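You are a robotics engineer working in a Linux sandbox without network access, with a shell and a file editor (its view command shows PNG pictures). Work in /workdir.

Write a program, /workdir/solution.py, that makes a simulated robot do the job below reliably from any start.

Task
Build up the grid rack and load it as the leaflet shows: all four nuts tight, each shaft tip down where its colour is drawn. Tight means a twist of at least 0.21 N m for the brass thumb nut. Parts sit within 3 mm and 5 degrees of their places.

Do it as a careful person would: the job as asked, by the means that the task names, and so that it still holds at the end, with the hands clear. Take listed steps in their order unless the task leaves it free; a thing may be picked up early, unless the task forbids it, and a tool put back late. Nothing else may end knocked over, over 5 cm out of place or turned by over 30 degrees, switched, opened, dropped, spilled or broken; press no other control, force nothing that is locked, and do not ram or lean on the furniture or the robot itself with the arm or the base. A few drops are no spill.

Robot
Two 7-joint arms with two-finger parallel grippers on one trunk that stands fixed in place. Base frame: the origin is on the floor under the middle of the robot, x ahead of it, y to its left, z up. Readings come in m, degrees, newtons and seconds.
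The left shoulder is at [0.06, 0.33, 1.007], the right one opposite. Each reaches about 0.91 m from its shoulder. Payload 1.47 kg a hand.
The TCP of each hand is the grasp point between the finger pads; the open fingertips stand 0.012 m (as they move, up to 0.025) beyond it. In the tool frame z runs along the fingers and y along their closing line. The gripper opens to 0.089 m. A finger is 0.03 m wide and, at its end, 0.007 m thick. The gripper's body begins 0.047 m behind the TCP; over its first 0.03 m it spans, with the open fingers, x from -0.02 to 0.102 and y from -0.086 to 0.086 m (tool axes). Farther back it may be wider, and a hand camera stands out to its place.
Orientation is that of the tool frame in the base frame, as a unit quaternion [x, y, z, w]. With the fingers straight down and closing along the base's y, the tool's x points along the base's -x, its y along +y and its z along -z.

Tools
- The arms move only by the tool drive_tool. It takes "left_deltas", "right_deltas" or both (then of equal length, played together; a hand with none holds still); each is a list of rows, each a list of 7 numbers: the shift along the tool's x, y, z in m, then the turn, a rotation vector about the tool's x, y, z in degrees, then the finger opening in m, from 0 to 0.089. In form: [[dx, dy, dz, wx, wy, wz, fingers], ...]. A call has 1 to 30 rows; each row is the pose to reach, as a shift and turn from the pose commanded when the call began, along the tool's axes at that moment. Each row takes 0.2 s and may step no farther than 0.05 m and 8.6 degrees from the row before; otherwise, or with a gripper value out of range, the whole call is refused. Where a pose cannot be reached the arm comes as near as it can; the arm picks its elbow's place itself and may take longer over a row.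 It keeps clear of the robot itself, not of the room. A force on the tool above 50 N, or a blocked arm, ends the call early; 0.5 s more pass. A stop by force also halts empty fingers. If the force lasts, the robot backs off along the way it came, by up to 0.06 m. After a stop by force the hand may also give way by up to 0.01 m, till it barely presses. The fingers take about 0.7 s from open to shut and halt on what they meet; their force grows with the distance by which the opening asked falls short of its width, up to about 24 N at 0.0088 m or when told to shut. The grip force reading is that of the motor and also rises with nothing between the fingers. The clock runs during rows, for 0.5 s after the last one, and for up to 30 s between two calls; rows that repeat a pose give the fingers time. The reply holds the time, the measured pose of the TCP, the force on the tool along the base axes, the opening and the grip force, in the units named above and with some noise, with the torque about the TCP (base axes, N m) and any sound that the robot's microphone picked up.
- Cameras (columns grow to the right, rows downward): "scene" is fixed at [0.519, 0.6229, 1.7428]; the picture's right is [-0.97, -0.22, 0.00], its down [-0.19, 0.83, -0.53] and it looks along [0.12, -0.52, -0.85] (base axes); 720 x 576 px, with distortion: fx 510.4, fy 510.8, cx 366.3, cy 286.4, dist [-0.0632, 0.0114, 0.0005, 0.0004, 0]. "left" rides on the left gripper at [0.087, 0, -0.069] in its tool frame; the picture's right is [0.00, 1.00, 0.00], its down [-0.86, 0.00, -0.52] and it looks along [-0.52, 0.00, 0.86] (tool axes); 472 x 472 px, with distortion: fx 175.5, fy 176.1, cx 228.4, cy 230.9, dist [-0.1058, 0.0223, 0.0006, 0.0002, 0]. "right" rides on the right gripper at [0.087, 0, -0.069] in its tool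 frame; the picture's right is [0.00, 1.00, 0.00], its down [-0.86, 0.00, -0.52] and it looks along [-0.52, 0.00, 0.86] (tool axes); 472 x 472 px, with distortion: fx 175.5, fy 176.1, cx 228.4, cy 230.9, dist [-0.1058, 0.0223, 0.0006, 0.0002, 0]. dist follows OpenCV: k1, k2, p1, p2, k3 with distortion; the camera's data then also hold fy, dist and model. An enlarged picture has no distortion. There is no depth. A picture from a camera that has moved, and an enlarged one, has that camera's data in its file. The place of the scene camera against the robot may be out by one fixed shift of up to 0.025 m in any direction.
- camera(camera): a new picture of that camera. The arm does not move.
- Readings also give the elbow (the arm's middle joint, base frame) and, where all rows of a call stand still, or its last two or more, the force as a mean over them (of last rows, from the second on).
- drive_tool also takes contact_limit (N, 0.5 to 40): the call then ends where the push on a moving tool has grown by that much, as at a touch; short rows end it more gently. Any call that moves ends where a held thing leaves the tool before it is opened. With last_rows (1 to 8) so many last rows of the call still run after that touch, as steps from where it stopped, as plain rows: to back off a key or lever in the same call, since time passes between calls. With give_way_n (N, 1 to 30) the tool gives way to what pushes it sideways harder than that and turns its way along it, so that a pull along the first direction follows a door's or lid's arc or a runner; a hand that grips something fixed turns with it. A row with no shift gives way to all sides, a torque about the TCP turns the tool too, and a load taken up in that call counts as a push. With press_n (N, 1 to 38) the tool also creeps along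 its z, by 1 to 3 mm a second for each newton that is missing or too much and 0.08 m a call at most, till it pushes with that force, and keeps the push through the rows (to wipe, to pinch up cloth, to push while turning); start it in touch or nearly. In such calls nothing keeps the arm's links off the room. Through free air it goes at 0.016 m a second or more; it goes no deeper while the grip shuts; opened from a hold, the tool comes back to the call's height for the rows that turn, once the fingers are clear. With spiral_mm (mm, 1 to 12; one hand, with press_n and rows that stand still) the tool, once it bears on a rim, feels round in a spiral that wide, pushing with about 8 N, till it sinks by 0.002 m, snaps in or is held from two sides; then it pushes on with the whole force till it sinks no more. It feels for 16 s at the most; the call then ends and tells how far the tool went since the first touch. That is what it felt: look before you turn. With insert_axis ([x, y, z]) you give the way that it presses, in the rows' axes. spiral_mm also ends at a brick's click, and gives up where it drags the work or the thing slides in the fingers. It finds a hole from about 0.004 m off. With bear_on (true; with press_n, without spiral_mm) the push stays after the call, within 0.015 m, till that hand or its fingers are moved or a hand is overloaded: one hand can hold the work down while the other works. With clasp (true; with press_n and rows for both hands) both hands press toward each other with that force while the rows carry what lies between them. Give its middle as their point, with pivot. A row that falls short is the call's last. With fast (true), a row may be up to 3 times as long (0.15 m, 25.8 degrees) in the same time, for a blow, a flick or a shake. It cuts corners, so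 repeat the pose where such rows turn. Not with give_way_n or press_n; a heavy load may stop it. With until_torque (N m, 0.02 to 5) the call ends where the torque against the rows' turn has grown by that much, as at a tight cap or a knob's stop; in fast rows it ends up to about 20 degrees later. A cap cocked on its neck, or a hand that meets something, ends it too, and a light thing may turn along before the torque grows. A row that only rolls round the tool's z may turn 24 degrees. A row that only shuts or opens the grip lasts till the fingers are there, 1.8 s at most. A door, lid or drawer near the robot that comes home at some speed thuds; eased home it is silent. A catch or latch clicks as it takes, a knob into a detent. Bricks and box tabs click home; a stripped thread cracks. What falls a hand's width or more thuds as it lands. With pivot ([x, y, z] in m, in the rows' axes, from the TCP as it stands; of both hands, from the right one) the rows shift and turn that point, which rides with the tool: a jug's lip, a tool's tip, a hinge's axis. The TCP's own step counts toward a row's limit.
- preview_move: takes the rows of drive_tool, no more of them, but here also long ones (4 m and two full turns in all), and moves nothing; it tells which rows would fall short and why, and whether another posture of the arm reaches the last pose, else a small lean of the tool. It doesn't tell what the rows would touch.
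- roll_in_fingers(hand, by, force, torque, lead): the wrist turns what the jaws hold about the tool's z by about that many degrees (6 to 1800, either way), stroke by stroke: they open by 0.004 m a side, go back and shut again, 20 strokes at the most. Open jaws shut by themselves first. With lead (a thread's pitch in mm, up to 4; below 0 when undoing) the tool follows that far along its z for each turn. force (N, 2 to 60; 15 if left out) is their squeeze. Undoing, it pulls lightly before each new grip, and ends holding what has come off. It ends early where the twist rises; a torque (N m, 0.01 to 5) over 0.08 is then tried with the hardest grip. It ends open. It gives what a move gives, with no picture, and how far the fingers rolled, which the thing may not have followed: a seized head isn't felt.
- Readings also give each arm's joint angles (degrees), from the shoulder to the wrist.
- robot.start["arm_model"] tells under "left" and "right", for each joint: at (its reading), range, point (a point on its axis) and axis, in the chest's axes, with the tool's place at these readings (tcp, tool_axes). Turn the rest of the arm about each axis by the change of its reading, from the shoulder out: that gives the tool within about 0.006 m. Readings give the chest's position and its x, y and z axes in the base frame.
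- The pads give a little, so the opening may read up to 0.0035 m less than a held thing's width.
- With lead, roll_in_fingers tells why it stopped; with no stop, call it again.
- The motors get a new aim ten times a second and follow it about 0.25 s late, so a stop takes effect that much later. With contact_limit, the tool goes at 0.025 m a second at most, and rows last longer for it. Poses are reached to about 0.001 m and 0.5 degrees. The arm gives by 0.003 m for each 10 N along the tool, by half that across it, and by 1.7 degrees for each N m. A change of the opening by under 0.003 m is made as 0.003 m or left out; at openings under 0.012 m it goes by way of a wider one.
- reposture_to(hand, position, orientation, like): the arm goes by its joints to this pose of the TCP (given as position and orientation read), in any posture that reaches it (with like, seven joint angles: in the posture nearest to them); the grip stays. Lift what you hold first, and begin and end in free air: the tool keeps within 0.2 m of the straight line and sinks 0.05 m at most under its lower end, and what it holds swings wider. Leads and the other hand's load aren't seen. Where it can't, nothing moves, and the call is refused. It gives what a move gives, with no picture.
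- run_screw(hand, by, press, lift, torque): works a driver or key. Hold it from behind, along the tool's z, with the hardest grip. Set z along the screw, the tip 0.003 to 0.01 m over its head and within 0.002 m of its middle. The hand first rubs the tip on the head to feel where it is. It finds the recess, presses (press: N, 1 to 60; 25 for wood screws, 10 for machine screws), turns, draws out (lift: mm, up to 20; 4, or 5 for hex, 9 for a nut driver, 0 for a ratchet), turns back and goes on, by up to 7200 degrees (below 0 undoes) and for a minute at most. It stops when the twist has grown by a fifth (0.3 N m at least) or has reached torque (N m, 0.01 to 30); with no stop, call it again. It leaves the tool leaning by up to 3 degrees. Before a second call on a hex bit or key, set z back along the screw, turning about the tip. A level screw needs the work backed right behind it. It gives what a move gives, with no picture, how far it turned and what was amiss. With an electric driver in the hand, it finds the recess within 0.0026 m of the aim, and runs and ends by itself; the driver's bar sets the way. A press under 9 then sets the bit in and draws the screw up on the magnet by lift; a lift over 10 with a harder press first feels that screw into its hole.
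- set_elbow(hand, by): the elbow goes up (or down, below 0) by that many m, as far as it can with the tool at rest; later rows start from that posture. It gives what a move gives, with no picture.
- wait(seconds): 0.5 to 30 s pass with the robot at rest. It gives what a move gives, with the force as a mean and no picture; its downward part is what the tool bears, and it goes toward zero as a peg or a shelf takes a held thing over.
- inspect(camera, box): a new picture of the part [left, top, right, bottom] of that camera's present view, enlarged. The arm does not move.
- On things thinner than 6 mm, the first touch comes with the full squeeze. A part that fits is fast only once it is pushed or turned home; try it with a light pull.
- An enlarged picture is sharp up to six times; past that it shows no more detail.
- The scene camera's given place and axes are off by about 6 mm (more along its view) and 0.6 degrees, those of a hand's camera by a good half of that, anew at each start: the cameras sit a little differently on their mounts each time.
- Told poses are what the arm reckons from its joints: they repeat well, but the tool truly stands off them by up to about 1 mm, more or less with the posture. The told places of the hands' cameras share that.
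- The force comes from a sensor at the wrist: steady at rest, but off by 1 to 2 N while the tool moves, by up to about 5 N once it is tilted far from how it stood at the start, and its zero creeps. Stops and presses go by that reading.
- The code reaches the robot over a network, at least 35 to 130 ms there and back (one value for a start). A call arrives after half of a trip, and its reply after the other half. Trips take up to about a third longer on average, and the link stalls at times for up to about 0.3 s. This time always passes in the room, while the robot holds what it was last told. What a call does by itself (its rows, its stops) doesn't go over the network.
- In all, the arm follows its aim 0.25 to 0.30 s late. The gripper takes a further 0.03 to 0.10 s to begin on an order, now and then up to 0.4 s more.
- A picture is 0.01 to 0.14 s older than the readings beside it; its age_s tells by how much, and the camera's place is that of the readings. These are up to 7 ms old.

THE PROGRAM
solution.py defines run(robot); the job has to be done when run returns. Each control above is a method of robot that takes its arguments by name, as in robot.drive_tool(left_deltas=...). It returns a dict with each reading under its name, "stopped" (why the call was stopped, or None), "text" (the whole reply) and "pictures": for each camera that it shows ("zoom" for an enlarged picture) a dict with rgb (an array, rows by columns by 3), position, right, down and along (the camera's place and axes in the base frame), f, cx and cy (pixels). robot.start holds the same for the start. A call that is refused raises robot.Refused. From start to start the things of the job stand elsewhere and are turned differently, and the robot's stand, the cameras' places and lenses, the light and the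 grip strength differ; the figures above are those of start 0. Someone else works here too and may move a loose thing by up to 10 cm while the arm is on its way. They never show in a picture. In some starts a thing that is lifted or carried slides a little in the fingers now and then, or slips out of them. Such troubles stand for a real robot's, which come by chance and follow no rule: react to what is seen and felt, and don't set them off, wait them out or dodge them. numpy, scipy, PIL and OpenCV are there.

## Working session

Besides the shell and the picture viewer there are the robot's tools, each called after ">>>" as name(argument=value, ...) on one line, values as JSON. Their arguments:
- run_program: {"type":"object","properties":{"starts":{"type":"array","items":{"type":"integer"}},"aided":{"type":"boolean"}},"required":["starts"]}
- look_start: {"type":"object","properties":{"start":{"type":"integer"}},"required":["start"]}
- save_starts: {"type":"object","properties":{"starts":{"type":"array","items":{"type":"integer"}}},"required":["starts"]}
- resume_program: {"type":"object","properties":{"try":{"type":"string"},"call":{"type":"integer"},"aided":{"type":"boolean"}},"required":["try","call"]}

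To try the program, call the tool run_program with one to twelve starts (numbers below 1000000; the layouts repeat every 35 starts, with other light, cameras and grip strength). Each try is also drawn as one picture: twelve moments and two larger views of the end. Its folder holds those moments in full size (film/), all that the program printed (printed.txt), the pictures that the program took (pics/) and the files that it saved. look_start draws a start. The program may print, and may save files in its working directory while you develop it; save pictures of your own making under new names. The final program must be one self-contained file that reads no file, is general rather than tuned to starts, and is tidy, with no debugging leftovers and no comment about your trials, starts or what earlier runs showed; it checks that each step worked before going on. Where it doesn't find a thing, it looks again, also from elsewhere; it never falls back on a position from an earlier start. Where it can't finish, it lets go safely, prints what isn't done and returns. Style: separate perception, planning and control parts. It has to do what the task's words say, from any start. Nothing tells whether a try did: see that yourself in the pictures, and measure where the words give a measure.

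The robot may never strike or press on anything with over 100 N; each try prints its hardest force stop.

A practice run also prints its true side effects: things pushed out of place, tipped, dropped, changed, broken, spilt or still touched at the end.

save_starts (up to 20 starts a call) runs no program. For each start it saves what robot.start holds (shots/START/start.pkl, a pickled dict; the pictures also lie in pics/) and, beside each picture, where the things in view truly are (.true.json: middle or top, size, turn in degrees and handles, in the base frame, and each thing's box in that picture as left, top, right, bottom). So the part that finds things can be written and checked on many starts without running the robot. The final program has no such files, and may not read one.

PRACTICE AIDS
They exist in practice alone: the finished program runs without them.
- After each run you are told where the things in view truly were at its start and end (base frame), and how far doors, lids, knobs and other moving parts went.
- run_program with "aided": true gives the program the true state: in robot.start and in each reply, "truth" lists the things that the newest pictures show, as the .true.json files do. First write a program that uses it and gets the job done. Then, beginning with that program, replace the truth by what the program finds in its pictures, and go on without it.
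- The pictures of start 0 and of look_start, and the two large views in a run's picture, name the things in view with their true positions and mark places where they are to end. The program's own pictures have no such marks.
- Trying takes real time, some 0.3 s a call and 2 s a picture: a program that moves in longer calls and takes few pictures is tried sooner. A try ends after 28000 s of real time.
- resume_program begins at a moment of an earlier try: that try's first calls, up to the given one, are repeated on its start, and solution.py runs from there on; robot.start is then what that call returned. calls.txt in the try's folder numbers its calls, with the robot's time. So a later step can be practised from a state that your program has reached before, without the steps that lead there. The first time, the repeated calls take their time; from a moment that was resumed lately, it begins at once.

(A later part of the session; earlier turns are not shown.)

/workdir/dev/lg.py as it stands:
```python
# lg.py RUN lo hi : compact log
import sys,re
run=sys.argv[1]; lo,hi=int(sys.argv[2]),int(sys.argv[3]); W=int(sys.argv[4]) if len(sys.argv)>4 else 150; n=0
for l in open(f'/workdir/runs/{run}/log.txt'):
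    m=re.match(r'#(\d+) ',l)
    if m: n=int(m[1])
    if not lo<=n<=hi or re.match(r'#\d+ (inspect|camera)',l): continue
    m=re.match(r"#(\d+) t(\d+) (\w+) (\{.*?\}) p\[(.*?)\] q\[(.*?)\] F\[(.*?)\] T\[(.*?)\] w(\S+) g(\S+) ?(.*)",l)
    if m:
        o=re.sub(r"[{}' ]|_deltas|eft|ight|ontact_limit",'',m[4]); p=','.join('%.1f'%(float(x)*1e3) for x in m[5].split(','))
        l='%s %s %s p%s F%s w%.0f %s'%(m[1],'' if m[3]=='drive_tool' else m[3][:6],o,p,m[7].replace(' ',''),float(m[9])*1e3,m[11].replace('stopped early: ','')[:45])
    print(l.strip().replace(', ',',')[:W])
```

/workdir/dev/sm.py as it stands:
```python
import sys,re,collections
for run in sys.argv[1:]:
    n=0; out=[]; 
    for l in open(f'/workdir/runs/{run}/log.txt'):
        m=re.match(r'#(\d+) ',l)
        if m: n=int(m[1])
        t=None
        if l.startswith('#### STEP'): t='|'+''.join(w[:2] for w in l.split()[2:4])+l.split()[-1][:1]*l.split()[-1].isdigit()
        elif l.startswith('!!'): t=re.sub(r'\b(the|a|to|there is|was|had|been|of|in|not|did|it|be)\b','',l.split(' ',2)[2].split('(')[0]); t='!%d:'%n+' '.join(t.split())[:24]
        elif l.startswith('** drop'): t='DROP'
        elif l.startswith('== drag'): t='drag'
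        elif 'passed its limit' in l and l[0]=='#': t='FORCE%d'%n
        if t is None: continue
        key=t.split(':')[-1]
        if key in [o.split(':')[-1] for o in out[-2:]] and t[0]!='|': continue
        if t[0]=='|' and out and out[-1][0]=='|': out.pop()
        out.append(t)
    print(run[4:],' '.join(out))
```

>>> run_program(starts=[23,24,25,26,27,28,29,30,31,32,33,34])

```text
start 23: the program ran to its end; ended at 2560 s after 1137 calls; force stops 0; side effects: none; picture: runs/038_start23/film.png
truly, at the start (base frame, m): grid plate middle [0.73, 0.41, 0.763], turned -90.0 degrees; tall spacer middle [0.582, 0.487, 0.799], turned -90.0 degrees; tall spacer middle [0.582, 0.422, 0.799], turned -90.0 degrees; tall spacer middle [0.582, 0.357, 0.799], turned -90.0 degrees; tall spacer middle [0.582, 0.292, 0.799], turned -90.0 degrees; red banded shaft middle [0.66, -0.14, 0.78], turned 0.0 degrees; blue banded shaft middle [0.66, -0.198, 0.78], turned 0.0 degrees; blue banded shaft middle [0.66, -0.256, 0.78], turned 0.0 degrees; red banded shaft middle [0.66, -0.314, 0.78], turned 0.0 degrees; blue banded shaft middle [0.66, -0.372, 0.78], turned 0.0 degrees; red banded shaft middle [0.66, -0.43, 0.78], turned 0.0 degrees; brass thumb nut middle [0.586, -0.005, 0.747], turned 85.0 degrees; brass thumb nut middle [0.571, 0.15, 0.747], turned -59.0 degrees; brass thumb nut middle [0.586, 0.093, 0.747], turned -89.0 degrees; brass thumb nut middle [0.571, -0.071, 0.747], turned -68.0 degrees
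truly, at the end (base frame, m): grid plate middle [0.72, 0.08, 0.888], turned -90.0 degrees; tall spacer middle [0.646, 0.198, 0.834], turned -88.0 degrees; tall spacer middle [0.646, -0.039, 0.834], turned -132.0 degrees; tall spacer middle [0.794, 0.199, 0.834], turned -100.0 degrees; tall spacer middle [0.794, -0.04, 0.834], turned -116.0 degrees; red banded shaft middle [0.761, 0.001, 0.848], turned 102.0 degrees; blue banded shaft middle [0.763, 0.079, 0.848], turned 109.0 degrees; blue banded shaft middle [0.762, 0.159, 0.848], turned -8.0 degrees; red banded shaft middle [0.679, 0.001, 0.848], turned 144.0 degrees; blue banded shaft middle [0.679, 0.08, 0.848], turned 144.0 degrees; red banded shaft middle [0.678, 0.16, 0.848], turned 110.0 degrees; brass thumb nut middle [0.646, -0.039, 0.897], turned 60.0 degrees; brass thumb nut middle [0.794, 0.199, 0.897], turned -75.0 degrees; brass thumb nut middle [0.646, 0.199, 0.897], turned -40.0 degrees; brass thumb nut middle [0.794, -0.039, 0.897], turned -76.0 degrees
end 15

start 24: the program ran to its end; ended at 2610 s after 1155 calls; force stops 0; side effects: none; picture: runs/038_start24/film.png
truly, at the start (base frame, m): grid plate middle [0.78, 0.36, 0.763], turned -90.0 degrees; tall spacer middle [0.632, 0.437, 0.799], turned -90.0 degrees; tall spacer middle [0.632, 0.372, 0.799], turned -90.0 degrees; tall spacer middle [0.632, 0.307, 0.799], turned -90.0 degrees; tall spacer middle [0.632, 0.242, 0.799], turned -90.0 degrees; red banded shaft middle [0.71, -0.19, 0.78], turned 0.0 degrees; blue banded shaft middle [0.71, -0.248, 0.78], turned 0.0 degrees; blue banded shaft middle [0.71, -0.306, 0.78], turned 0.0 degrees; red banded shaft middle [0.71, -0.364, 0.78], turned 0.0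 degrees; blue banded shaft middle [0.71, -0.422, 0.78], turned 0.0 degrees; red banded shaft middle [0.71, -0.48, 0.78], turned 0.0 degrees; brass thumb nut middle [0.617, 0.109, 0.747], turned -154.0 degrees; brass thumb nut middle [0.608, -0.034, 0.747], turned -3.0 degrees; brass thumb nut middle [0.631, -0.083, 0.747], turned 173.0 degrees; brass thumb nut middle [0.864, -0.254, 0.747], turned 56.0 degrees
truly, at the end (base frame, m): grid plate middle [0.771, 0.03, 0.888], turned -90.0 degrees; tall spacer middle [0.696, 0.148, 0.834], turned -137.0 degrees; tall spacer middle [0.696, -0.09, 0.834], turned -128.0 degrees; tall spacer middle [0.844, 0.148, 0.834], turned -103.0 degrees; tall spacer middle [0.844, -0.09, 0.834], turned -114.0 degrees; red banded shaft middle [0.812, -0.049, 0.848], turned 91.0 degrees; blue banded shaft middle [0.81, 0.029, 0.848], turned 104.0 degrees; blue banded shaft middle [0.811, 0.108, 0.848], turned 153.0 degrees; red banded shaft middle [0.727, -0.048, 0.848], turned 120.0 degrees; blue banded shaft middle [0.73, 0.03, 0.848], turned 142.0 degrees; red banded shaft middle [0.727, 0.108, 0.848], turned 108.0 degrees; brass thumb nut middle [0.844, 0.149, 0.897], turned -175.0 degrees; brass thumb nut middle [0.696, 0.149, 0.897], turned -24.0 degrees; brass thumb nut middle [0.696, -0.089, 0.897], turned 135.0 degrees; brass thumb nut middle [0.844, -0.089, 0.897], turned 68.0 degrees
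end 15

start 25: the program ran to its end; ended at 2308 s after 1069 calls; force stops 0; side effects: none; picture: runs/038_start25/film.png
truly, at the start (base frame, m): grid plate middle [0.73, 0.41, 0.763], turned -90.0 degrees; tall spacer middle [0.582, 0.487, 0.799], turned -90.0 degrees; tall spacer middle [0.582, 0.422, 0.799], turned -90.0 degrees; tall spacer middle [0.582, 0.357, 0.799], turned -90.0 degrees; tall spacer middle [0.582, 0.292, 0.799], turned -90.0 degrees; red banded shaft middle [0.66, -0.14, 0.78], turned 0.0 degrees; blue banded shaft middle [0.66, -0.198, 0.78], turned 0.0 degrees; blue banded shaft middle [0.66, -0.256, 0.78], turned 0.0 degrees; red banded shaft middle [0.66, -0.314, 0.78], turned 0.0 degrees; blue banded shaft middle [0.66, -0.372, 0.78], turned 0.0 degrees; red banded shaft middle [0.66, -0.43, 0.78], turned 0.0 degrees; brass thumb nut middle [0.567, -0.026, 0.747], turned -60.0 degrees; brass thumb nut middle [0.581, 0.102, 0.747], turned -46.0 degrees; brass thumb nut middle [0.583, 0.219, 0.747], turned 19.0 degrees
truly, at the end (base frame, m): grid plate middle [0.72, 0.081, 0.888], turned -90.0 degrees; tall spacer middle [0.647, 0.199, 0.834], turned -88.0 degrees; tall spacer middle [0.646, -0.039, 0.834], turned -133.0 degrees; tall spacer middle [0.794, -0.039, 0.834], turned -127.0 degrees; red banded shaft middle [0.762, 0.001, 0.848], turned 102.0 degrees; blue banded shaft middle [0.762, 0.08, 0.848], turned 109.0 degrees; blue banded shaft middle [0.762, 0.159, 0.848], turned 152.0 degrees; red banded shaft middle [0.679, 0.001, 0.848], turned 138.0 degrees; blue banded shaft middle [0.679, 0.081, 0.848], turned 144.0 degrees; red banded shaft middle [0.68, 0.159, 0.848], turned 110.0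 degrees; brass thumb nut middle [0.646, 0.199, 0.897], turned -58.0 degrees; brass thumb nut middle [0.794, -0.039, 0.897], turned -100.0 degrees; brass thumb nut middle [0.646, -0.039, 0.897], turned -83.0 degrees; brass thumb nut middle [0.794, 0.199, 0.897], turned -8.0 degrees
end 15

start 26: the program ran to its end; ended at 1870 s after 470 calls; force stops 0; side effects: none; picture: runs/038_start26/film.png
truly, at the start (base frame, m): grid plate middle [0.78, 0.41, 0.763], turned -90.0 degrees; tall spacer middle [0.632, 0.487, 0.799], turned -90.0 degrees; tall spacer middle [0.632, 0.422, 0.799], turned -90.0 degrees; tall spacer middle [0.632, 0.357, 0.799], turned -90.0 degrees; tall spacer middle [0.632, 0.292, 0.799], turned -90.0 degrees; red banded shaft middle [0.71, -0.14, 0.78], turned 0.0 degrees; blue banded shaft middle [0.71, -0.198, 0.78], turned 0.0 degrees; blue banded shaft middle [0.71, -0.256, 0.78], turned 0.0 degrees; red banded shaft middle [0.71, -0.314, 0.78], turned 0.0 degrees; blue banded shaft middle [0.71, -0.372, 0.78], turned 0.0 degrees; red banded shaft middle [0.71, -0.43, 0.78], turned 0.0 degrees; brass thumb nut middle [0.629, 0.137, 0.747], turned 51.0 degrees; brass thumb nut middle [0.613, -0.001, 0.747], turned 131.0 degrees; brass thumb nut middle [0.645, 0.071, 0.747], turned -11.0 degrees; brass thumb nut middle [0.61, -0.062, 0.747], turned -108.0 degrees
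truly, at the end (base frame, m): grid plate middle [0.754, 0.094, 0.893], turned -99.0 degrees; tall spacer middle [0.696, 0.199, 0.834], turned -87.0 degrees; tall spacer middle [0.696, -0.039, 0.834], turned -131.0 degrees; tall spacer middle [0.844, 0.199, 0.834], turned -98.0 degrees; tall spacer middle [0.845, -0.039, 0.834], turned -115.0 degrees; red banded shaft middle [0.71, -0.14, 0.78], turned 0.0 degrees; blue banded shaft middle [0.71, -0.198, 0.78], turned 0.0 degrees; blue banded shaft middle [0.71, -0.256, 0.78], turned 0.0 degrees; red banded shaft middle [0.71, -0.314, 0.78], turned 0.0 degrees; blue banded shaft middle [0.71, -0.372, 0.78], turned 0.0 degrees; red banded shaft middle [0.71, -0.43, 0.78], turned 0.0 degrees; brass thumb nut middle [0.629, 0.137, 0.747], turned 51.0 degrees; brass thumb nut middle [0.613, -0.001, 0.747], turned 131.0 degrees; brass thumb nut middle [0.645, 0.071, 0.747], turned -11.0 degrees; brass thumb nut middle [0.61, -0.062, 0.747], turned -108.0 degrees
Stopped, as the fingers missed the grid plate. Not done: fit the grid 
end 4

start 27: the program ran to its end; ended at 2304 s after 1037 calls; force stops 0; side effects: none; picture: runs/038_start27/film.png
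truly, at the start (base frame, m): grid plate middle [0.73, 0.41, 0.763], turned -90.0 degrees; tall spacer middle [0.582, 0.487, 0.799], turned -90.0 degrees; tall spacer middle [0.582, 0.422, 0.799], turned -90.0 degrees; tall spacer middle [0.582, 0.357, 0.799], turned -90.0 degrees; tall spacer middle [0.582, 0.292, 0.799], turned -90.0 degrees; red banded shaft middle [0.66, -0.14, 0.78], turned 0.0 degrees; blue banded shaft middle [0.66, -0.198, 0.78], turned 0.0 degrees; blue banded shaft middle [0.66, -0.256, 0.78], turned 0.0 degrees; red banded shaft middle [0.66, -0.314, 0.78], turned 0.0 degrees; blue banded shaft middle [0.66, -0.372, 0.78], turned 0.0 degrees; red banded shaft middle [0.66, -0.43, 0.78], turned 0.0 degrees; brass thumb nut middle [0.701, 0.291, 0.747], turned -128.0 degrees; brass thumb nut middle [0.639, 0.292, 0.747], turned -6.0 degrees; brass thumb nut middle [0.612, 0.169, 0.748], turned -101.0 degrees; brass thumb nut middle [0.534, -0.114, 0.747], turned -44.0 degrees
truly, at the end (base frame, m): grid plate middle [0.719, 0.081, 0.888], turned -90.0 degrees; tall spacer middle [0.646, 0.2, 0.834], turned -88.0 degrees; tall spacer middle [0.646, -0.038, 0.834], turned -133.0 degrees; tall spacer middle [0.793, 0.199, 0.834], turned -100.0 degrees; tall spacer middle [0.794, -0.039, 0.834], turned -117.0 degrees; red banded shaft middle [0.761, 0.001, 0.848], turned 101.0 degrees; blue banded shaft middle [0.762, 0.079, 0.848], turned 108.0 degrees; blue banded shaft middle [0.761, 0.159, 0.848], turned 153.0 degrees; red banded shaft middle [0.68, 0.002, 0.848], turned 138.0 degrees; blue banded shaft middle [0.68, 0.08, 0.848], turned 144.0 degrees; red banded shaft middle [0.68, 0.159, 0.848], turned 112.0 degrees; brass thumb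 nut middle [0.646, -0.039, 0.897], turned -168.0 degrees; brass thumb nut middle [0.646, 0.199, 0.897], turned -38.0 degrees; brass thumb nut middle [0.794, 0.199, 0.897], turned -142.0 degrees; brass thumb nut middle [0.794, -0.039, 0.897], turned -75.0 degrees
end 15

start 28: the program ran to its end; ended at 2620 s after 1106 calls; force stops 0; side effects: none; picture: runs/038_start28/film.png
truly, at the start (base frame, m): grid plate middle [0.73, 0.31, 0.763], turned -90.0 degrees; tall spacer middle [0.582, 0.387, 0.799], turned -90.0 degrees; tall spacer middle [0.582, 0.322, 0.799], turned -90.0 degrees; tall spacer middle [0.582, 0.257, 0.799], turned -90.0 degrees; tall spacer middle [0.582, 0.192, 0.799], turned -90.0 degrees; red banded shaft middle [0.66, -0.24, 0.78], turned 0.0 degrees; blue banded shaft middle [0.66, -0.298, 0.78], turned 0.0 degrees; blue banded shaft middle [0.66, -0.356, 0.78], turned 0.0 degrees; red banded shaft middle [0.66, -0.414, 0.78], turned 0.0 degrees; blue banded shaft middle [0.66, -0.472, 0.78], turned 0.0 degrees; red banded shaft middle [0.66, -0.53, 0.78], turned 0.0 degrees; brass thumb nut middle [0.578, 0.007, 0.747], turned 88.0 degrees; brass thumb nut middle [0.674, 0.213, 0.747], turned -98.0 degrees; brass thumb nut middle [0.565, -0.057, 0.747], turned 35.0 degrees; brass thumb nut middle [0.564, -0.157, 0.747], turned -170.0 degrees
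truly, at the end (base frame, m): grid plate middle [0.721, -0.02, 0.888], turned -90.0 degrees; tall spacer middle [0.646, 0.099, 0.834], turned -87.0 degrees; tall spacer middle [0.646, -0.139, 0.834], turned -129.0 degrees; tall spacer middle [0.794, 0.099, 0.834], turned -107.0 degrees; tall spacer middle [0.795, -0.139, 0.834], turned -132.0 degrees; red banded shaft middle [0.762, -0.099, 0.848], turned 94.0 degrees; blue banded shaft middle [0.762, -0.021, 0.848], turned 100.0 degrees; blue banded shaft middle [0.76, 0.06, 0.848], turned 145.0 degrees; red banded shaft middle [0.677, -0.098, 0.848], turned 131.0 degrees; blue banded shaft middle [0.677, -0.019, 0.848], turned 137.0 degrees; red banded shaft middle [0.679, 0.059, 0.848], turned 147.0 degrees; brass thumb nut middle [0.794, 0.099, 0.897], turned 52.0 degrees; brass thumb nut middle [0.646, 0.099, 0.897], turned -102.0 degrees; brass thumb nut middle [0.646, -0.139, 0.897], turned -35.0 degrees; brass thumb nut middle [0.794, -0.139, 0.897], turned 137.0 degrees
end 15

start 29: the program ran to its end; ended at 2393 s after 1052 calls; force stops 0; side effects: none; picture: runs/038_start29/film.png
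truly, at the start (base frame, m): grid plate middle [0.78, 0.31, 0.763], turned -90.0 degrees; tall spacer middle [0.632, 0.387, 0.799], turned -90.0 degrees; tall spacer middle [0.632, 0.322, 0.799], turned -90.0 degrees; tall spacer middle [0.632, 0.257, 0.799], turned -90.0 degrees; tall spacer middle [0.632, 0.192, 0.799], turned -90.0 degrees; red banded shaft middle [0.71, -0.24, 0.78], turned 0.0 degrees; blue banded shaft middle [0.71, -0.298, 0.78], turned 0.0 degrees; blue banded shaft middle [0.71, -0.356, 0.78], turned 0.0 degrees; red banded shaft middle [0.71, -0.414, 0.78], turned 0.0 degrees; blue banded shaft middle [0.71, -0.472, 0.78], turned 0.0 degrees; red banded shaft middle [0.71, -0.53, 0.78], turned 0.0 degrees; brass thumb nut middle [0.588, 0.201, 0.747], turned 172.0 degrees; brass thumb nut middle [0.641, 0.13, 0.747], turned 111.0 degrees; brass thumb nut middle [0.592, -0.003, 0.747], turned 18.0 degrees; brass thumb nut middle [0.611, -0.18, 0.747], turned 7.0 degrees
truly, at the end (base frame, m): grid plate middle [0.771, -0.021, 0.888], turned -90.0 degrees; tall spacer middle [0.696, 0.1, 0.834], turned -120.0 degrees; tall spacer middle [0.697, -0.139, 0.834], turned -127.0 degrees; tall spacer middle [0.844, 0.099, 0.834], turned -106.0 degrees; tall spacer middle [0.844, -0.139, 0.834], turned -117.0 degrees; red banded shaft middle [0.812, -0.098, 0.848], turned 97.0 degrees; blue banded shaft middle [0.811, -0.021, 0.848], turned 101.0 degrees; blue banded shaft middle [0.812, 0.058, 0.848], turned 146.0 degrees; red banded shaft middle [0.73, -0.098, 0.848], turned 133.0 degrees; blue banded shaft middle [0.73, -0.02, 0.848], turned 141.0 degrees; red banded shaft middle [0.728, 0.061, 0.848], turned 104.0 degrees; brass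 thumb nut middle [0.844, 0.099, 0.897], turned 132.0 degrees; brass thumb nut middle [0.696, 0.099, 0.897], turned 22.0 degrees; brass thumb nut middle [0.696, -0.139, 0.897], turned -22.0 degrees
end 15

start 30: the program ran to its end; ended at 2388 s after 1046 calls; force stops 0; side effects: none; picture: runs/038_start30/film.png
truly, at the start (base frame, m): grid plate middle [0.73, 0.41, 0.763], turned -90.0 degrees; tall spacer middle [0.582, 0.487, 0.799], turned -90.0 degrees; tall spacer middle [0.582, 0.422, 0.799], turned -90.0 degrees; tall spacer middle [0.582, 0.357, 0.799], turned -90.0 degrees; tall spacer middle [0.582, 0.292, 0.799], turned -90.0 degrees; red banded shaft middle [0.66, -0.14, 0.78], turned 0.0 degrees; blue banded shaft middle [0.66, -0.198, 0.78], turned 0.0 degrees; blue banded shaft middle [0.66, -0.256, 0.78], turned 0.0 degrees; red banded shaft middle [0.66, -0.314, 0.78], turned 0.0 degrees; blue banded shaft middle [0.66, -0.372, 0.78], turned 0.0 degrees; red banded shaft middle [0.66, -0.43, 0.78], turned 0.0 degrees; brass thumb nut middle [0.563, -0.067, 0.747], turned -26.0 degrees; brass thumb nut middle [0.558, 0.195, 0.747], turned -114.0 degrees; brass thumb nut middle [0.607, -0.088, 0.748], turned -107.0 degrees; brass thumb nut middle [0.565, 0.082, 0.747], turned 57.0 degrees
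truly, at the end (base frame, m): grid plate middle [0.72, 0.081, 0.888], turned -90.0 degrees; tall spacer middle [0.645, 0.199, 0.834], turned -88.0 degrees; tall spacer middle [0.646, -0.039, 0.834], turned -132.0 degrees; tall spacer middle [0.795, -0.039, 0.834], turned -116.0 degrees; red banded shaft middle [0.763, 0.0, 0.848], turned 101.0 degrees; blue banded shaft middle [0.762, 0.079, 0.848], turned 106.0 degrees; blue banded shaft middle [0.762, 0.16, 0.848], turned 153.0 degrees; red banded shaft middle [0.679, 0.001, 0.848], turned 138.0 degrees; blue banded shaft middle [0.679, 0.081, 0.848], turned 150.0 degrees; red banded shaft middle [0.68, 0.16, 0.848], turned 111.0 degrees; brass thumb nut middle [0.794, -0.039, 0.897], turned -47.0 degrees; brass thumb nut middle [0.794, 0.199, 0.897], turned -94.0 degrees; brass thumb nut middle [0.646, 0.199, 0.897], turned -54.0 degrees; brass thumb nut middle [0.646, -0.039, 0.897], turned 26.0 degrees
end 15

start 31: the program ran to its end; ended at 2179 s after 986 calls; force stops 0; side effects: none; picture: runs/038_start31/film.png
truly, at the start (base frame, m): grid plate middle [0.73, 0.41, 0.763], turned -90.0 degrees; tall spacer middle [0.582, 0.487, 0.799], turned -90.0 degrees; tall spacer middle [0.582, 0.422, 0.799], turned -90.0 degrees; tall spacer middle [0.582, 0.357, 0.799], turned -90.0 degrees; tall spacer middle [0.582, 0.292, 0.799], turned -90.0 degrees; red banded shaft middle [0.66, -0.14, 0.78], turned 0.0 degrees; blue banded shaft middle [0.66, -0.198, 0.78], turned 0.0 degrees; blue banded shaft middle [0.66, -0.256, 0.78], turned 0.0 degrees; red banded shaft middle [0.66, -0.314, 0.78], turned 0.0 degrees; blue banded shaft middle [0.66, -0.372, 0.78], turned 0.0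 degrees; red banded shaft middle [0.66, -0.43, 0.78], turned 0.0 degrees; brass thumb nut middle [0.576, 0.211, 0.747], turned -122.0 degrees; brass thumb nut middle [0.572, 0.134, 0.747], turned -110.0 degrees; brass thumb nut middle [0.555, 0.019, 0.747], turned 79.0 degrees; brass thumb nut middle [0.576, -0.048, 0.747], turned 118.0 degrees
truly, at the end (base frame, m): grid plate middle [0.719, 0.08, 0.888], turned -90.0 degrees; tall spacer middle [0.645, 0.199, 0.834], turned -88.0 degrees; tall spacer middle [0.646, -0.039, 0.834], turned -132.0 degrees; tall spacer middle [0.795, 0.199, 0.834], turned -100.0 degrees; tall spacer middle [0.793, -0.039, 0.834], turned -116.0 degrees; red banded shaft middle [0.762, 0.001, 0.848], turned 101.0 degrees; blue banded shaft middle [0.762, 0.081, 0.848], turned 106.0 degrees; blue banded shaft middle [0.762, 0.159, 0.848], turned 153.0 degrees; red banded shaft middle [0.679, 0.0, 0.848], turned 139.0 degrees; blue banded shaft middle [0.681, 0.078, 0.848], turned 144.0 degrees; red banded shaft middle [0.678, 0.159, 0.848], turned 111.0 degrees; brass thumb nut middle [0.794, 0.199, 0.897], turned -143.0 degrees; brass thumb nut middle [0.646, 0.199, 0.897], turned -93.0 degrees; brass thumb nut middle [0.646, -0.039, 0.897], turned 51.0 degrees; brass thumb nut middle [0.794, -0.039, 0.897], turned 94.0 degrees
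end 15

start 32: the program ran to its end; ended at 2311 s after 1047 calls; force stops 0; side effects: none; picture: runs/038_start32/film.png
truly, at the start (base frame, m): grid plate middle [0.73, 0.46, 0.763], turned -90.0 degrees; tall spacer middle [0.582, 0.537, 0.799], turned -90.0 degrees; tall spacer middle [0.582, 0.472, 0.799], turned -90.0 degrees; tall spacer middle [0.582, 0.407, 0.799], turned -90.0 degrees; tall spacer middle [0.582, 0.342, 0.799], turned -90.0 degrees; red banded shaft middle [0.66, -0.09, 0.78], turned 0.0 degrees; blue banded shaft middle [0.66, -0.148, 0.78], turned 0.0 degrees; blue banded shaft middle [0.66, -0.206, 0.78], turned 0.0 degrees; red banded shaft middle [0.66, -0.264, 0.78], turned 0.0 degrees; blue banded shaft middle [0.66, -0.322, 0.78], turned 0.0 degrees; red banded shaft middle [0.66, -0.38, 0.78], turned 0.0 degrees; brass thumb nut middle [0.583, 0.284, 0.747], turned 172.0 degrees; brass thumb nut middle [0.56, -0.025, 0.747], turned -11.0 degrees; brass thumb nut middle [0.577, 0.138, 0.747], turned 68.0 degrees; brass thumb nut middle [0.603, 0.079, 0.747], turned -17.0 degrees
truly, at the end (base frame, m): grid plate middle [0.721, 0.129, 0.888], turned -90.0 degrees; tall spacer middle [0.647, 0.249, 0.834], turned -83.0 degrees; tall spacer middle [0.647, 0.011, 0.834], turned -139.0 degrees; tall spacer middle [0.794, 0.248, 0.834], turned -107.0 degrees; tall spacer middle [0.794, 0.011, 0.834], turned -121.0 degrees; red banded shaft middle [0.762, 0.051, 0.848], turned 106.0 degrees; blue banded shaft middle [0.761, 0.129, 0.848], turned 110.0 degrees; blue banded shaft middle [0.761, 0.21, 0.848], turned 156.0 degrees; red banded shaft middle [0.68, 0.051, 0.848], turned 142.0 degrees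; blue banded shaft middle [0.679, 0.131, 0.848], turned 148.0 degrees; red banded shaft middle [0.679, 0.21, 0.848], turned 117.0 degrees; brass thumb nut middle [0.794, 0.249, 0.897], turned 74.0 degrees; brass thumb nut middle [0.794, 0.011, 0.897], turned -27.0 degrees; brass thumb nut middle [0.646, 0.249, 0.897], turned 84.0 degrees; brass thumb nut middle [0.646, 0.011, 0.897], turned -72.0 degrees
end 15

start 33: the program ran to its end; ended at 2300 s after 1075 calls; force stops 0; side effects: none; picture: runs/038_start33/film.png
truly, at the start (base frame, m): grid plate middle [0.78, 0.36, 0.763], turned -90.0 degrees; tall spacer middle [0.632, 0.437, 0.799], turned -90.0 degrees; tall spacer middle [0.632, 0.372, 0.799], turned -90.0 degrees; tall spacer middle [0.632, 0.307, 0.799], turned -90.0 degrees; tall spacer middle [0.632, 0.242, 0.799], turned -90.0 degrees; red banded shaft middle [0.71, -0.19, 0.78], turned 0.0 degrees; blue banded shaft middle [0.71, -0.248, 0.78], turned 0.0 degrees; blue banded shaft middle [0.71, -0.306, 0.78], turned 0.0 degrees; red banded shaft middle [0.71, -0.364, 0.78], turned 0.0 degrees; blue banded shaft middle [0.71, -0.422, 0.78], turned 0.0 degrees; red banded shaft middle [0.71, -0.48, 0.78], turned 0.0 degrees; brass thumb nut middle [0.627, 0.04, 0.747], turned -20.0 degrees; brass thumb nut middle [0.587, 0.327, 0.747], turned -100.0 degrees; brass thumb nut middle [0.622, -0.026, 0.747], turned -152.0 degrees; brass thumb nut middle [0.621, -0.128, 0.747], turned -151.0 degrees
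truly, at the end (base frame, m): grid plate middle [0.771, 0.029, 0.888], turned -90.0 degrees; tall spacer middle [0.697, 0.149, 0.834], turned -81.0 degrees; tall spacer middle [0.695, -0.089, 0.834], turned -123.0 degrees; tall spacer middle [0.844, 0.148, 0.834], turned -103.0 degrees; tall spacer middle [0.845, -0.089, 0.834], turned -113.0 degrees; red banded shaft middle [0.811, -0.049, 0.848], turned 99.0 degrees; blue banded shaft middle [0.81, 0.029, 0.848], turned 105.0 degrees; blue banded shaft middle [0.812, 0.109, 0.848], turned 150.0 degrees; red banded shaft middle [0.729, -0.049, 0.848], turned 135.0 degrees; blue banded shaft middle [0.727, 0.03, 0.848], turned 143.0 degrees; red banded shaft middle [0.728, 0.109, 0.848], turned 108.0 degrees; brass thumb nut middle [0.696, 0.149, 0.897], turned -36.0 degrees; brass thumb nut middle [0.696, -0.089, 0.897], turned 177.0 degrees; brass thumb nut middle [0.844, -0.089, 0.897], turned -154.0 degrees
end 15

start 34: the program ran to its end; ended at 2702 s after 1409 calls; force stops 0; side effects: none; picture: runs/038_start34/film.png
truly, at the start (base frame, m): grid plate middle [0.78, 0.41, 0.763], turned -90.0 degrees; tall spacer middle [0.632, 0.487, 0.799], turned -90.0 degrees; tall spacer middle [0.632, 0.422, 0.799], turned -90.0 degrees; tall spacer middle [0.632, 0.357, 0.799], turned -90.0 degrees; tall spacer middle [0.632, 0.292, 0.799], turned -90.0 degrees; red banded shaft middle [0.71, -0.14, 0.78], turned 0.0 degrees; blue banded shaft middle [0.71, -0.198, 0.78], turned 0.0 degrees; blue banded shaft middle [0.71, -0.256, 0.78], turned 0.0 degrees; red banded shaft middle [0.71, -0.314, 0.78], turned 0.0 degrees; blue banded shaft middle [0.71, -0.372, 0.78], turned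 0.0 degrees; red banded shaft middle [0.71, -0.43, 0.78], turned 0.0 degrees; brass thumb nut middle [0.62, 0.175, 0.747], turned -170.0 degrees; brass thumb nut middle [0.606, -0.065, 0.747], turned 174.0 degrees; brass thumb nut middle [0.697, 0.281, 0.747], turned 33.0 degrees; brass thumb nut middle [0.612, 0.054, 0.747], turned 155.0 degrees
truly, at the end (base frame, m): grid plate middle [0.77, 0.079, 0.888], turned -90.0 degrees; tall spacer middle [0.697, 0.199, 0.834], turned -87.0 degrees; tall spacer middle [0.696, -0.039, 0.834], turned -130.0 degrees; tall spacer middle [0.845, 0.199, 0.834], turned -100.0 degrees; tall spacer middle [0.844, -0.039, 0.834], turned -116.0 degrees; red banded shaft middle [0.811, 0.002, 0.848], turned 102.0 degrees; blue banded shaft middle [0.815, 0.079, 0.848], turned 154.0 degrees; blue banded shaft middle [0.812, 0.158, 0.848], turned 159.0 degrees; red banded shaft middle [0.728, 0.002, 0.848], turned 138.0 degrees; blue banded shaft middle [0.729, 0.08, 0.848], turned 149.0 degrees; red banded shaft middle [0.731, 0.158, 0.848], turned 113.0 degrees; brass thumb nut middle [0.844, 0.199, 0.897], turned 175.0 degrees; brass thumb nut middle [0.844, -0.039, 0.897], turned 121.0 degrees; brass thumb nut middle [0.696, 0.199, 0.897], turned 1.0 degrees; brass thumb nut middle [0.696, -0.039, 0.897], turned 123.0 degrees
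end 15
```

```bash
cd /workdir; python dev/sm.py $(for s in 23 24 25 26 27 28 29 30 31 32 33 34; do echo 038_start$s; done) | cut -c1-420; cat > dev/acc.py <<'EOF'
import sys,re,numpy as np
EOF
ls runs/038_start26; grep -n "!!\|^==" runs/038_start26/log.txt | cut -c1-130 | head -90
```

```text
start23 !539:nut slipped out fingers !861:blue shaft slipped out f
start24 !120:spacer is seen hand !128:spacer slipped out finge !179:spacer moved first !728:red shaft slipped out fi
start25 
start26 !149:grid plate go !151:grid plate slipped out f !195:fingers missed grid plat !315:grid plate moved first
start27 
start28 !474:nut go !988:red shaft slipped out fi !1012:right hand get where sen !1027:right hand is held back
start29 
start30 !285:fingers missed nut drag !566:nut moved first
start31 
start32 
start33 
start34 !987:blue shaft slipped out f !1067:blue shaft moved first
bench.pkl
calls.txt
film
film.png
log.txt
pics
printed.txt
solution.py
views.pkl
2:== survey []
58:== free_nuts []
59:== install [spacer [0.074 -0.119 0.106] method]
63:== pick [space[631.6, 291.8, 798.5] ax[0.0, 0.0, 1.0] G(left P([631.6, 291.8, 837.5] z[0.784, 0.0, -0.621]) sp12.4 m11.7)]
72:== present [Hand partial]
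90:== install [spacer [0.074 0.119 0.106] method]
94:== pick [space[631.9, 356.7, 798.5] ax[0.0, 0.0, 1.0] G(left P([631.9, 356.7, 837.5] z[0.784, 0.0, -0.621]) sp13.0 m11.8)]
102:== present [Hand partial]
118:== install [spacer [-0.074 -0.119 0.106] method]
122:== pick [space[631.7, 422.7, 798.5] ax[0.0, 0.0, 1.0] G(left P([631.7, 422.7, 837.5] z[0.772, 0.136, -0.621]) sp15.0 m11.6)]
130:== present [Hand partial]
147:== install [spacer [-0.074 0.119 0.106] method]
151:== pick [space[631.8, 487.9, 798.5] ax[0.0, 0.0, 1.0] G(left P([631.8, 487.9, 837.5] z[0.736, 0.268, -0.621]) sp15.0 m11.2)]
159:== present [Hand partial]
175:== install [grid plate [0 0 0.109] method]
179:== pick [grid [779.9, 410.0, 763.2] ax[0.009, 0.003, 1.0] G(left P([779.2, 411.2, 770.5] z[0.111, -0.203, -0.973]) sp15.0 m0.0
224:!! install the grid plate did not go in
225:== install [grid plate [0 0 0.109] method]
230:!! install the grid plate slipped out of the fingers
232:== install [grid plate [0 0 0.109] method]
238:== seek [grid plate [743.3, 100.8, 943.9]]
250:== restore_plate [grid [759.4, 86.7, 901.6] ax[0.148, -0.001, 0.989]]
252:== pick [grid [759.4, 86.7, 901.6] ax[0.148, -0.001, 0.989] G(left P([759.4, 87.5, 905.8] z[0.066, -0.28, -0.958]) sp1.4 m0.0)
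265:== unload [Hand]
266:== put_down [Hand P([779.0, 410.6, 767.8] z[0.237, -0.247, -0.94]) 0.0756]
268:!! put_down the grid plate slipped out of the fingers
270:== install [grid plate [0 0 0.109] method]
278:== seek [grid plate [754.4, 86.7, 960.8]]
290:== restore_plate [grid [760.5, 85.9, 901.6] ax[0.148, -0.0, 0.989]]
292:== pick [grid [760.5, 85.9, 901.6] ax[0.148, -0.0, 0.989] G(left P([760.5, 88.4, 907.1] z[0.035, -0.517, -0.855]) sp10.8 m0.0)
302:!! pick the fingers missed the grid plate
304:== install [grid plate [0 0 0.109] method]
310:== seek [grid plate [760.5, 85.9, 901.6]]
385:== restore_plate [grid [760.7, 85.9, 901.7] ax[0.149, 0.001, 0.989]]
397:!! restore_plate the fingers missed the grid plate
399:== install [grid plate [0 0 0.109] method]
405:== seek [grid plate [760.7, 85.9, 901.7]]
478:== restore_plate [grid [760.9, 85.8, 901.5] ax[0.15, -0.001, 0.989]]
490:!! install the grid plate had to be moved first
492:== install [grid plate [0 0 0.109] method]
498:== seek [grid plate [756.1, 91.5, 900.2]]
510:== restore_plate [grid [753.4, 93.1, 893.3] ax[0.147, -0.09, 0.985]]
520:!! restore_plate the fingers missed the grid plate
522:== install [grid plate [0 0 0.109] method]
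530:== seek [grid plate [753.4, 93.1, 893.3]]
542:== restore_plate [grid [753.3, 93.2, 893.2] ax[0.146, -0.09, 0.985]]
544:== pick [grid [753.3, 93.2, 893.2] ax[0.146, -0.09, 0.985] G(left P([753.5, 95.2, 898.9] z[-0.0, -0.448, -0.894]) sp5.0 m0.0)]
556:!! pick the fingers missed the grid plate
558:== install [grid plate [0 0 0.109] method]
564:== seek [grid plate [753.3, 93.2, 893.2]]
635:== restore_plate [grid [753.8, 92.8, 893.1] ax[0.144, -0.092, 0.985]]
645:!! restore_plate the fingers missed the grid plate
647:== install [grid plate [0 0 0.109] method]
653:== seek [grid plate [753.8, 92.8, 893.1]]
724:== restore_plate [grid [753.5, 93.1, 893.2] ax[0.146, -0.089, 0.985]]
726:== pick [grid [753.5, 93.1, 893.2] ax[0.146, -0.089, 0.985] G(left P([753.7, 95.2, 899.0] z[0.001, -0.449, -0.894]) sp5.1 m0.0
736:!! pick the fingers missed the grid plate
```

```bash
cd /workdir; python dev/lg.py 038_start26 100 152 170 | tail -62
```

```text
107  l:30 p650.5,194.1,915.4 F0.0,0.6,-1.1 w22
108  l:12 p668.9,186.8,1015.0 F-0.1,0.8,-1.2 w22
>> find_end_on  -> space[668.1,186.6,977.3] ax[0.01,-0.007,1.0] 0.1s
>> locate [[695.4,198.8,905.5]] -> [696.8,199.0,905.5] 0.0s
111  l:6 p697.4,200.8,1010.4 F-0.2,0.6,-0.9 w22
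112  l:4 p697.7,200.9,1001.2 F-0.1,0.8,-0.8 w22
113  l:7,c:4.0 p698.1,199.9,987.0 F-1.3,-0.6,-1.0 w22
114  l:24,c:7.0 p697.4,199.3,872.6 F-3.5,-0.7,2.9 w22
115  l:1 p697.3,199.4,872.5 F0.1,1.2,0.2 w46
116  l:8 p697.9,199.2,933.0 F-0.2,1.0,0.2 w46
>> find_top [spacer [695.4,198.8,885.5]] -> [696.2,198.8,888.0] 0.1s
>> arrived  -> True 0.1s
== install [grid plate [0 0 0.109] method]
>> arrived  -> False 0.0s
>> arrived  -> False 0.0s
>> plate_pitch  -> 2 0.0s
== pick [grid [779.9,410.0,763.2] ax[0.009,0.003,1.0] G(left P([779.2,411.2,770.5] z[0.111,-0.203,-0.973]) sp15.0 m0.0)]
118  l:1 p697.9,199.3,932.9 F-0.3,0.9,0.4 w76
119  l:26 p773.1,419.4,809.6 F-0.5,0.5,0.3 w76
>> refit [grid [779.9,410.0,763.2] ax[0.009,0.003,1.0]] -> grid [780.0,409.8,763.6] ax[0.003,-0.0,1.0] 0.0s
121  l:4 p774.8,419.1,810.0 F-0.5,0.3,0.9 w76
122  l:9,c:4.0 p779.5,410.8,771.1 F-0.4,0.4,0.5 w76
123  l:1 p780.5,411.2,771.2 F-1.6,0.4,0.6 w51
124  l:7 p779.8,411.2,800.2 F-0.6,0.2,-8.6 w51
>> fit_plate  -> P([780.4,410.1,794.6] z[0.013,0.004,1.0]) 0.1s
>> plate_pitch  -> 3 0.0s
126  l:28 p749.0,130.9,946.1 F-0.3,0.4,-8.4 w51
>> locate [[843.3,-39.3,905.5]] -> [846.0,-41.6,905.5] 0.0s
>> locate [[695.3,-39.2,905.5]] -> None 0.0s
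>> fit_plate  -> P([750.2,129.9,939.9] z[-0.056,-0.0,0.998]) 0.1s
>> plate_pitch  -> 2 0.0s
130  l:8 p771.3,80.3,926.0 F-0.4,0.2,-8.5 w51
>> fit_plate  -> P([772.3,79.6,919.9] z[-0.034,0.003,0.999]) 0.1s
>> plate_pitch  -> 2 0.0s
>> plate_pitch  -> 2 0.0s
132  l:4 p771.0,79.6,922.0 F-0.2,0.5,-7.9 w51
133  l:10,c:4.0 p769.6,79.6,917.7 F-3.9,0.6,-9.4 w51 stopped in row 4 (left hand): CONTACT
134  l:4 p771.1,79.8,923.5 F-0.5,0.4,-8.5 w51
135  l:4 p772.4,80.0,921.9 F-0.4,0.2,-8.2 w51
136  l:10,c:4.0 p770.9,80.4,917.7 F-3.5,1.8,-7.9 w50 stopped in row 4 (left hand): CONTACT
137  l:4 p771.4,80.6,919.7 F-8.8,2.8,-9.7 w50
138  l:4 p769.0,79.3,923.3 F-4.4,1.1,-9.1 w50
139  l:4 p769.0,79.4,923.5 F-4.4,0.5,-8.1 w50
140  l:4 p769.8,80.0,921.9 F-4.0,0.5,-7.4 w50
141  l:10,c:4.0 p769.2,79.9,919.1 F-3.2,0.9,-8.2 w50 stopped in row 3 (left hand): CONTACT
142  l:8,c:4.0 p769.2,79.8,918.7 F-3.0,0.9,-8.1 w50 stopped in row 2 (left hand): CONTACT
143  l:8,c:4.0 p769.7,80.2,917.9 F-4.0,1.2,-8.7 w50 stopped in row 2 (left hand): CONTACT
144  l:4 p769.9,80.2,919.3 F-8.7,3.8,-10.2 w50
145  l:4 p770.2,80.6,921.8 F-13.0,3.4,-10.6 w50
146  l:4 p770.6,80.7,921.4 F-18.6,4.0,-9.1 w50
147  l:4 p771.1,80.8,922.2 F-22.7,5.0,-9.0 w51
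>> fit_plate  -> P([771.8,80.0,915.2] z[0.001,0.079,0.997]) 0.1s
>> plate_pitch  -> 2 0.0s
149  l:9 p770.5,79.6,925.3 F-16.9,3.9,-10.7 w51
!! install the grid plate did not go in
== install [grid plate [0 0 0.109] method]
>> fit_plate  -> P([771.1,80.0,918.0] z[0.01,0.097,0.995]) 0.1s
>> plate_pitch  -> 1 0.0s
151  l:6 p743.4,100.3,952.6 F-7.7,-2.1,-4.1 w20 stopped in row 5 (left hand): the held thing
!! install the grid plate slipped out of the fingers
152  l:9 p745.9,106.0,1013.5 F-0.7,0.5,0.9 w0 stopped in row 7 (left hand): the held thing
== install [grid plate [0 0 0.109] method]
```

```bash
cd /workdir; python dev/lg.py 038_start34 1060 1150 170 | awk '/insert_shaft/{f=1} f' | head -90
```

```text
== insert_shaft [P([814.1,79.1,1072.7] z[0.713,-0.236,-0.661]) P([814.1,79.1,929.7] z[0.713,-0.236,-0.661])]
1101  l:4 p813.8,79.5,1072.4 F0.5,0.1,-7.4 w43
1102  l:4 p814.9,78.7,1073.4 F0.4,0.4,-7.4 w43
1103  l:4 p814.4,79.1,1072.7 F0.5,0.3,-7.2 w43
1104  l:30,c:4.0 p814.4,79.1,1012.9 F0.6,0.8,-7.4 w43
1105  l:3,c:4.0 p813.9,79.2,1007.2 F0.6,-0.1,-7.0 w43
1106  l:4 p813.9,79.2,1007.3 F0.5,0.3,-7.1 w43
1107  l:12,c:5.0 p813.9,79.1,949.1 F0.5,0.0,-7.5 w43
1108  l:4 p814.0,78.8,949.1 F0.7,0.2,-7.3 w43
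1109  l:4 p814.0,78.8,949.1 F0.8,0.3,-7.4 w43
1110  l:4 p814.5,79.4,950.2 F0.8,0.3,-7.4 w43
1111  l:12,c:5.0 p814.1,79.7,935.2 F0.6,0.1,-7.0 w43 stopped in row 11 (left hand): CONTACT
1112  l:5,c:5.0 p814.0,79.4,928.2 F0.4,0.2,-2.7 w43
1113  l:1 p814.4,79.1,929.1 F0.7,0.3,2.0 w56
1114  l:7 p814.2,79.0,973.6 F0.6,0.5,1.3 w56
== centre_shaft [blue shaft [812.5,80.5,937.7] P([814.0,79.4,928.2] z[0.714,-0.237,-0.658])]
1115  r:19 p379.9,-469.8,1117.0 F-0.1,0.1,-0.4 w60
1116  l:4 p811.8,80.1,968.7 F0.2,0.2,1.6 w56
>> find_top [blue shaft [812.5,80.5,937.7]] -> [813.2,79.6,938.5] 0.1s
>> find_top [blue shaft [812.0,79.9,937.7]] -> [813.2,79.6,938.5] 0.1s
>> arrived  -> True 0.2s
== install [blue shaft [0.0413 0.0792 0.158] method]
>> arrived  -> False 0.0s
>> arrived  -> False 0.0s
>> handover  -> P([766.6,-132.5,929.5] z[0.258,0.962,0.087]) 0.1s
>> workable  -> [G(right P([725.0,-247.1,790.0] z[0.087,-0.64,-0.763]) sp10.0 m4.7) [P([725.0,-224.9,816.4] z[0.087,-0.64,-0.763]) P([725.0,-247.1,790.0] z[0.087,-0.64,-0
== pick [blue [710.1,-255.4,780.1] ax[1.0,-0.0,0.0] G(right P([725.0,-247.1,790.0] z[0.087,-0.64,-0.763]) sp10.0 m4.7)]
1119  l:21 p381.0,471.3,1116.2 F0.6,0.4,1.6 w56
1120  r:1 p380.0,-469.7,1117.0 F-0.2,0.3,-0.5 w48
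1121  r:4 p380.0,-469.7,1117.0 F-0.1,0.3,-0.4 w48
1122 repost hand:r p677.7,-233.6,1078.8 F-0.3,-0.5,-0.6 w48
1123  r:11 p726.0,-223.1,817.4 F-0.2,-0.1,-0.6 w48
>> refit [blue [710.1,-255.4,780.1] ax[1.0,-0.0,0.0]] -> blue [710.8,-255.1,780.1] ax[1.0,0.013,0.0] 0.1s
1125  r:4 p726.1,-224.7,817.4 F0.0,-0.3,-0.3 w48
1126  r:4 p724.8,-224.5,816.2 F-0.1,0.0,-0.5 w48
1127  r:4 p725.0,-224.5,816.2 F-0.1,-0.2,-0.3 w48
1128  r:7,c:4.0 p725.6,-246.6,789.8 F-0.3,0.1,-0.7 w48
1129  r:1 p725.6,-246.9,790.2 F-0.4,-0.5,0.4 w33
1130  r:7 p725.3,-247.2,819.2 F-0.1,0.3,-9.7 w33
== pass_shaft [P([10.7,0.0,-9.0] z[0.766,0.0,-0.643])]
== present [Hand function]
>> handover  -> P([766.6,-131.7,930.0] z[0.258,0.962,0.089]) 0.1s
1131  r:30 p766.7,-131.4,928.4 F0.0,0.4,-8.8 w33
1132  r:2 p766.8,-131.5,930.7 F0.2,0.4,-8.6 w33
>> find_held  -> blue [769.4,-118.2,914.2] ax[0.012,0.047,0.999] 4.8s
1134  r:4 p765.7,-127.3,929.2 F0.0,0.3,-8.9 w33
1135  r:4 p766.6,-126.9,929.4 F0.1,0.4,-8.6 w33
1136  l:25 p772.7,-112.5,1040.0 F0.3,0.1,2.0 w56
>> find_top [blue shaft [770.9,-114.2,1004.1]] -> [770.9,-117.2,1004.2] 0.2s
1138  l:6,c:5.0 p770.9,-116.7,1015.4 F0.5,0.2,1.9 w56
>> find_top [blue shaft [770.9,-117.2,1004.2]] -> [771.0,-116.9,1004.2] 0.1s
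1140  l:5,c:5.0 p771.1,-116.7,990.0 F0.4,0.3,1.8 w56
>> find_top [blue shaft [771.0,-116.9,1004.2]] -> [771.3,-117.2,1004.2] 0.2s
1142  l:1 p771.0,-116.8,989.5 F-1.2,0.7,3.0 w43
1143  r:1 p767.4,-127.6,928.2 F0.2,0.4,0.2 w60
1144  r:7 p737.8,-243.2,910.5 F0.2,0.3,0.4 w60
1145  r:9 p737.6,-243.2,1079.9 F0.2,0.4,0.2 w60
1146 repost hand:r p699.4,-219.7,1079.9 F0.1,0.4,0.3 w60
1147  r:7 p700.1,-219.5,948.7 F-0.1,0.7,0.4 w60
== present [Hand function]
1148  l:30 p807.5,143.3,1069.3 F0.6,-0.2,-7.1 w43
1149  l:6 p813.3,160.4,1065.7 F0.5,0.0,-7.1 w43
>> find_swung  -> blue [813.1,160.9,990.5] ax[-0.06,0.009,0.998] 0.1s
```

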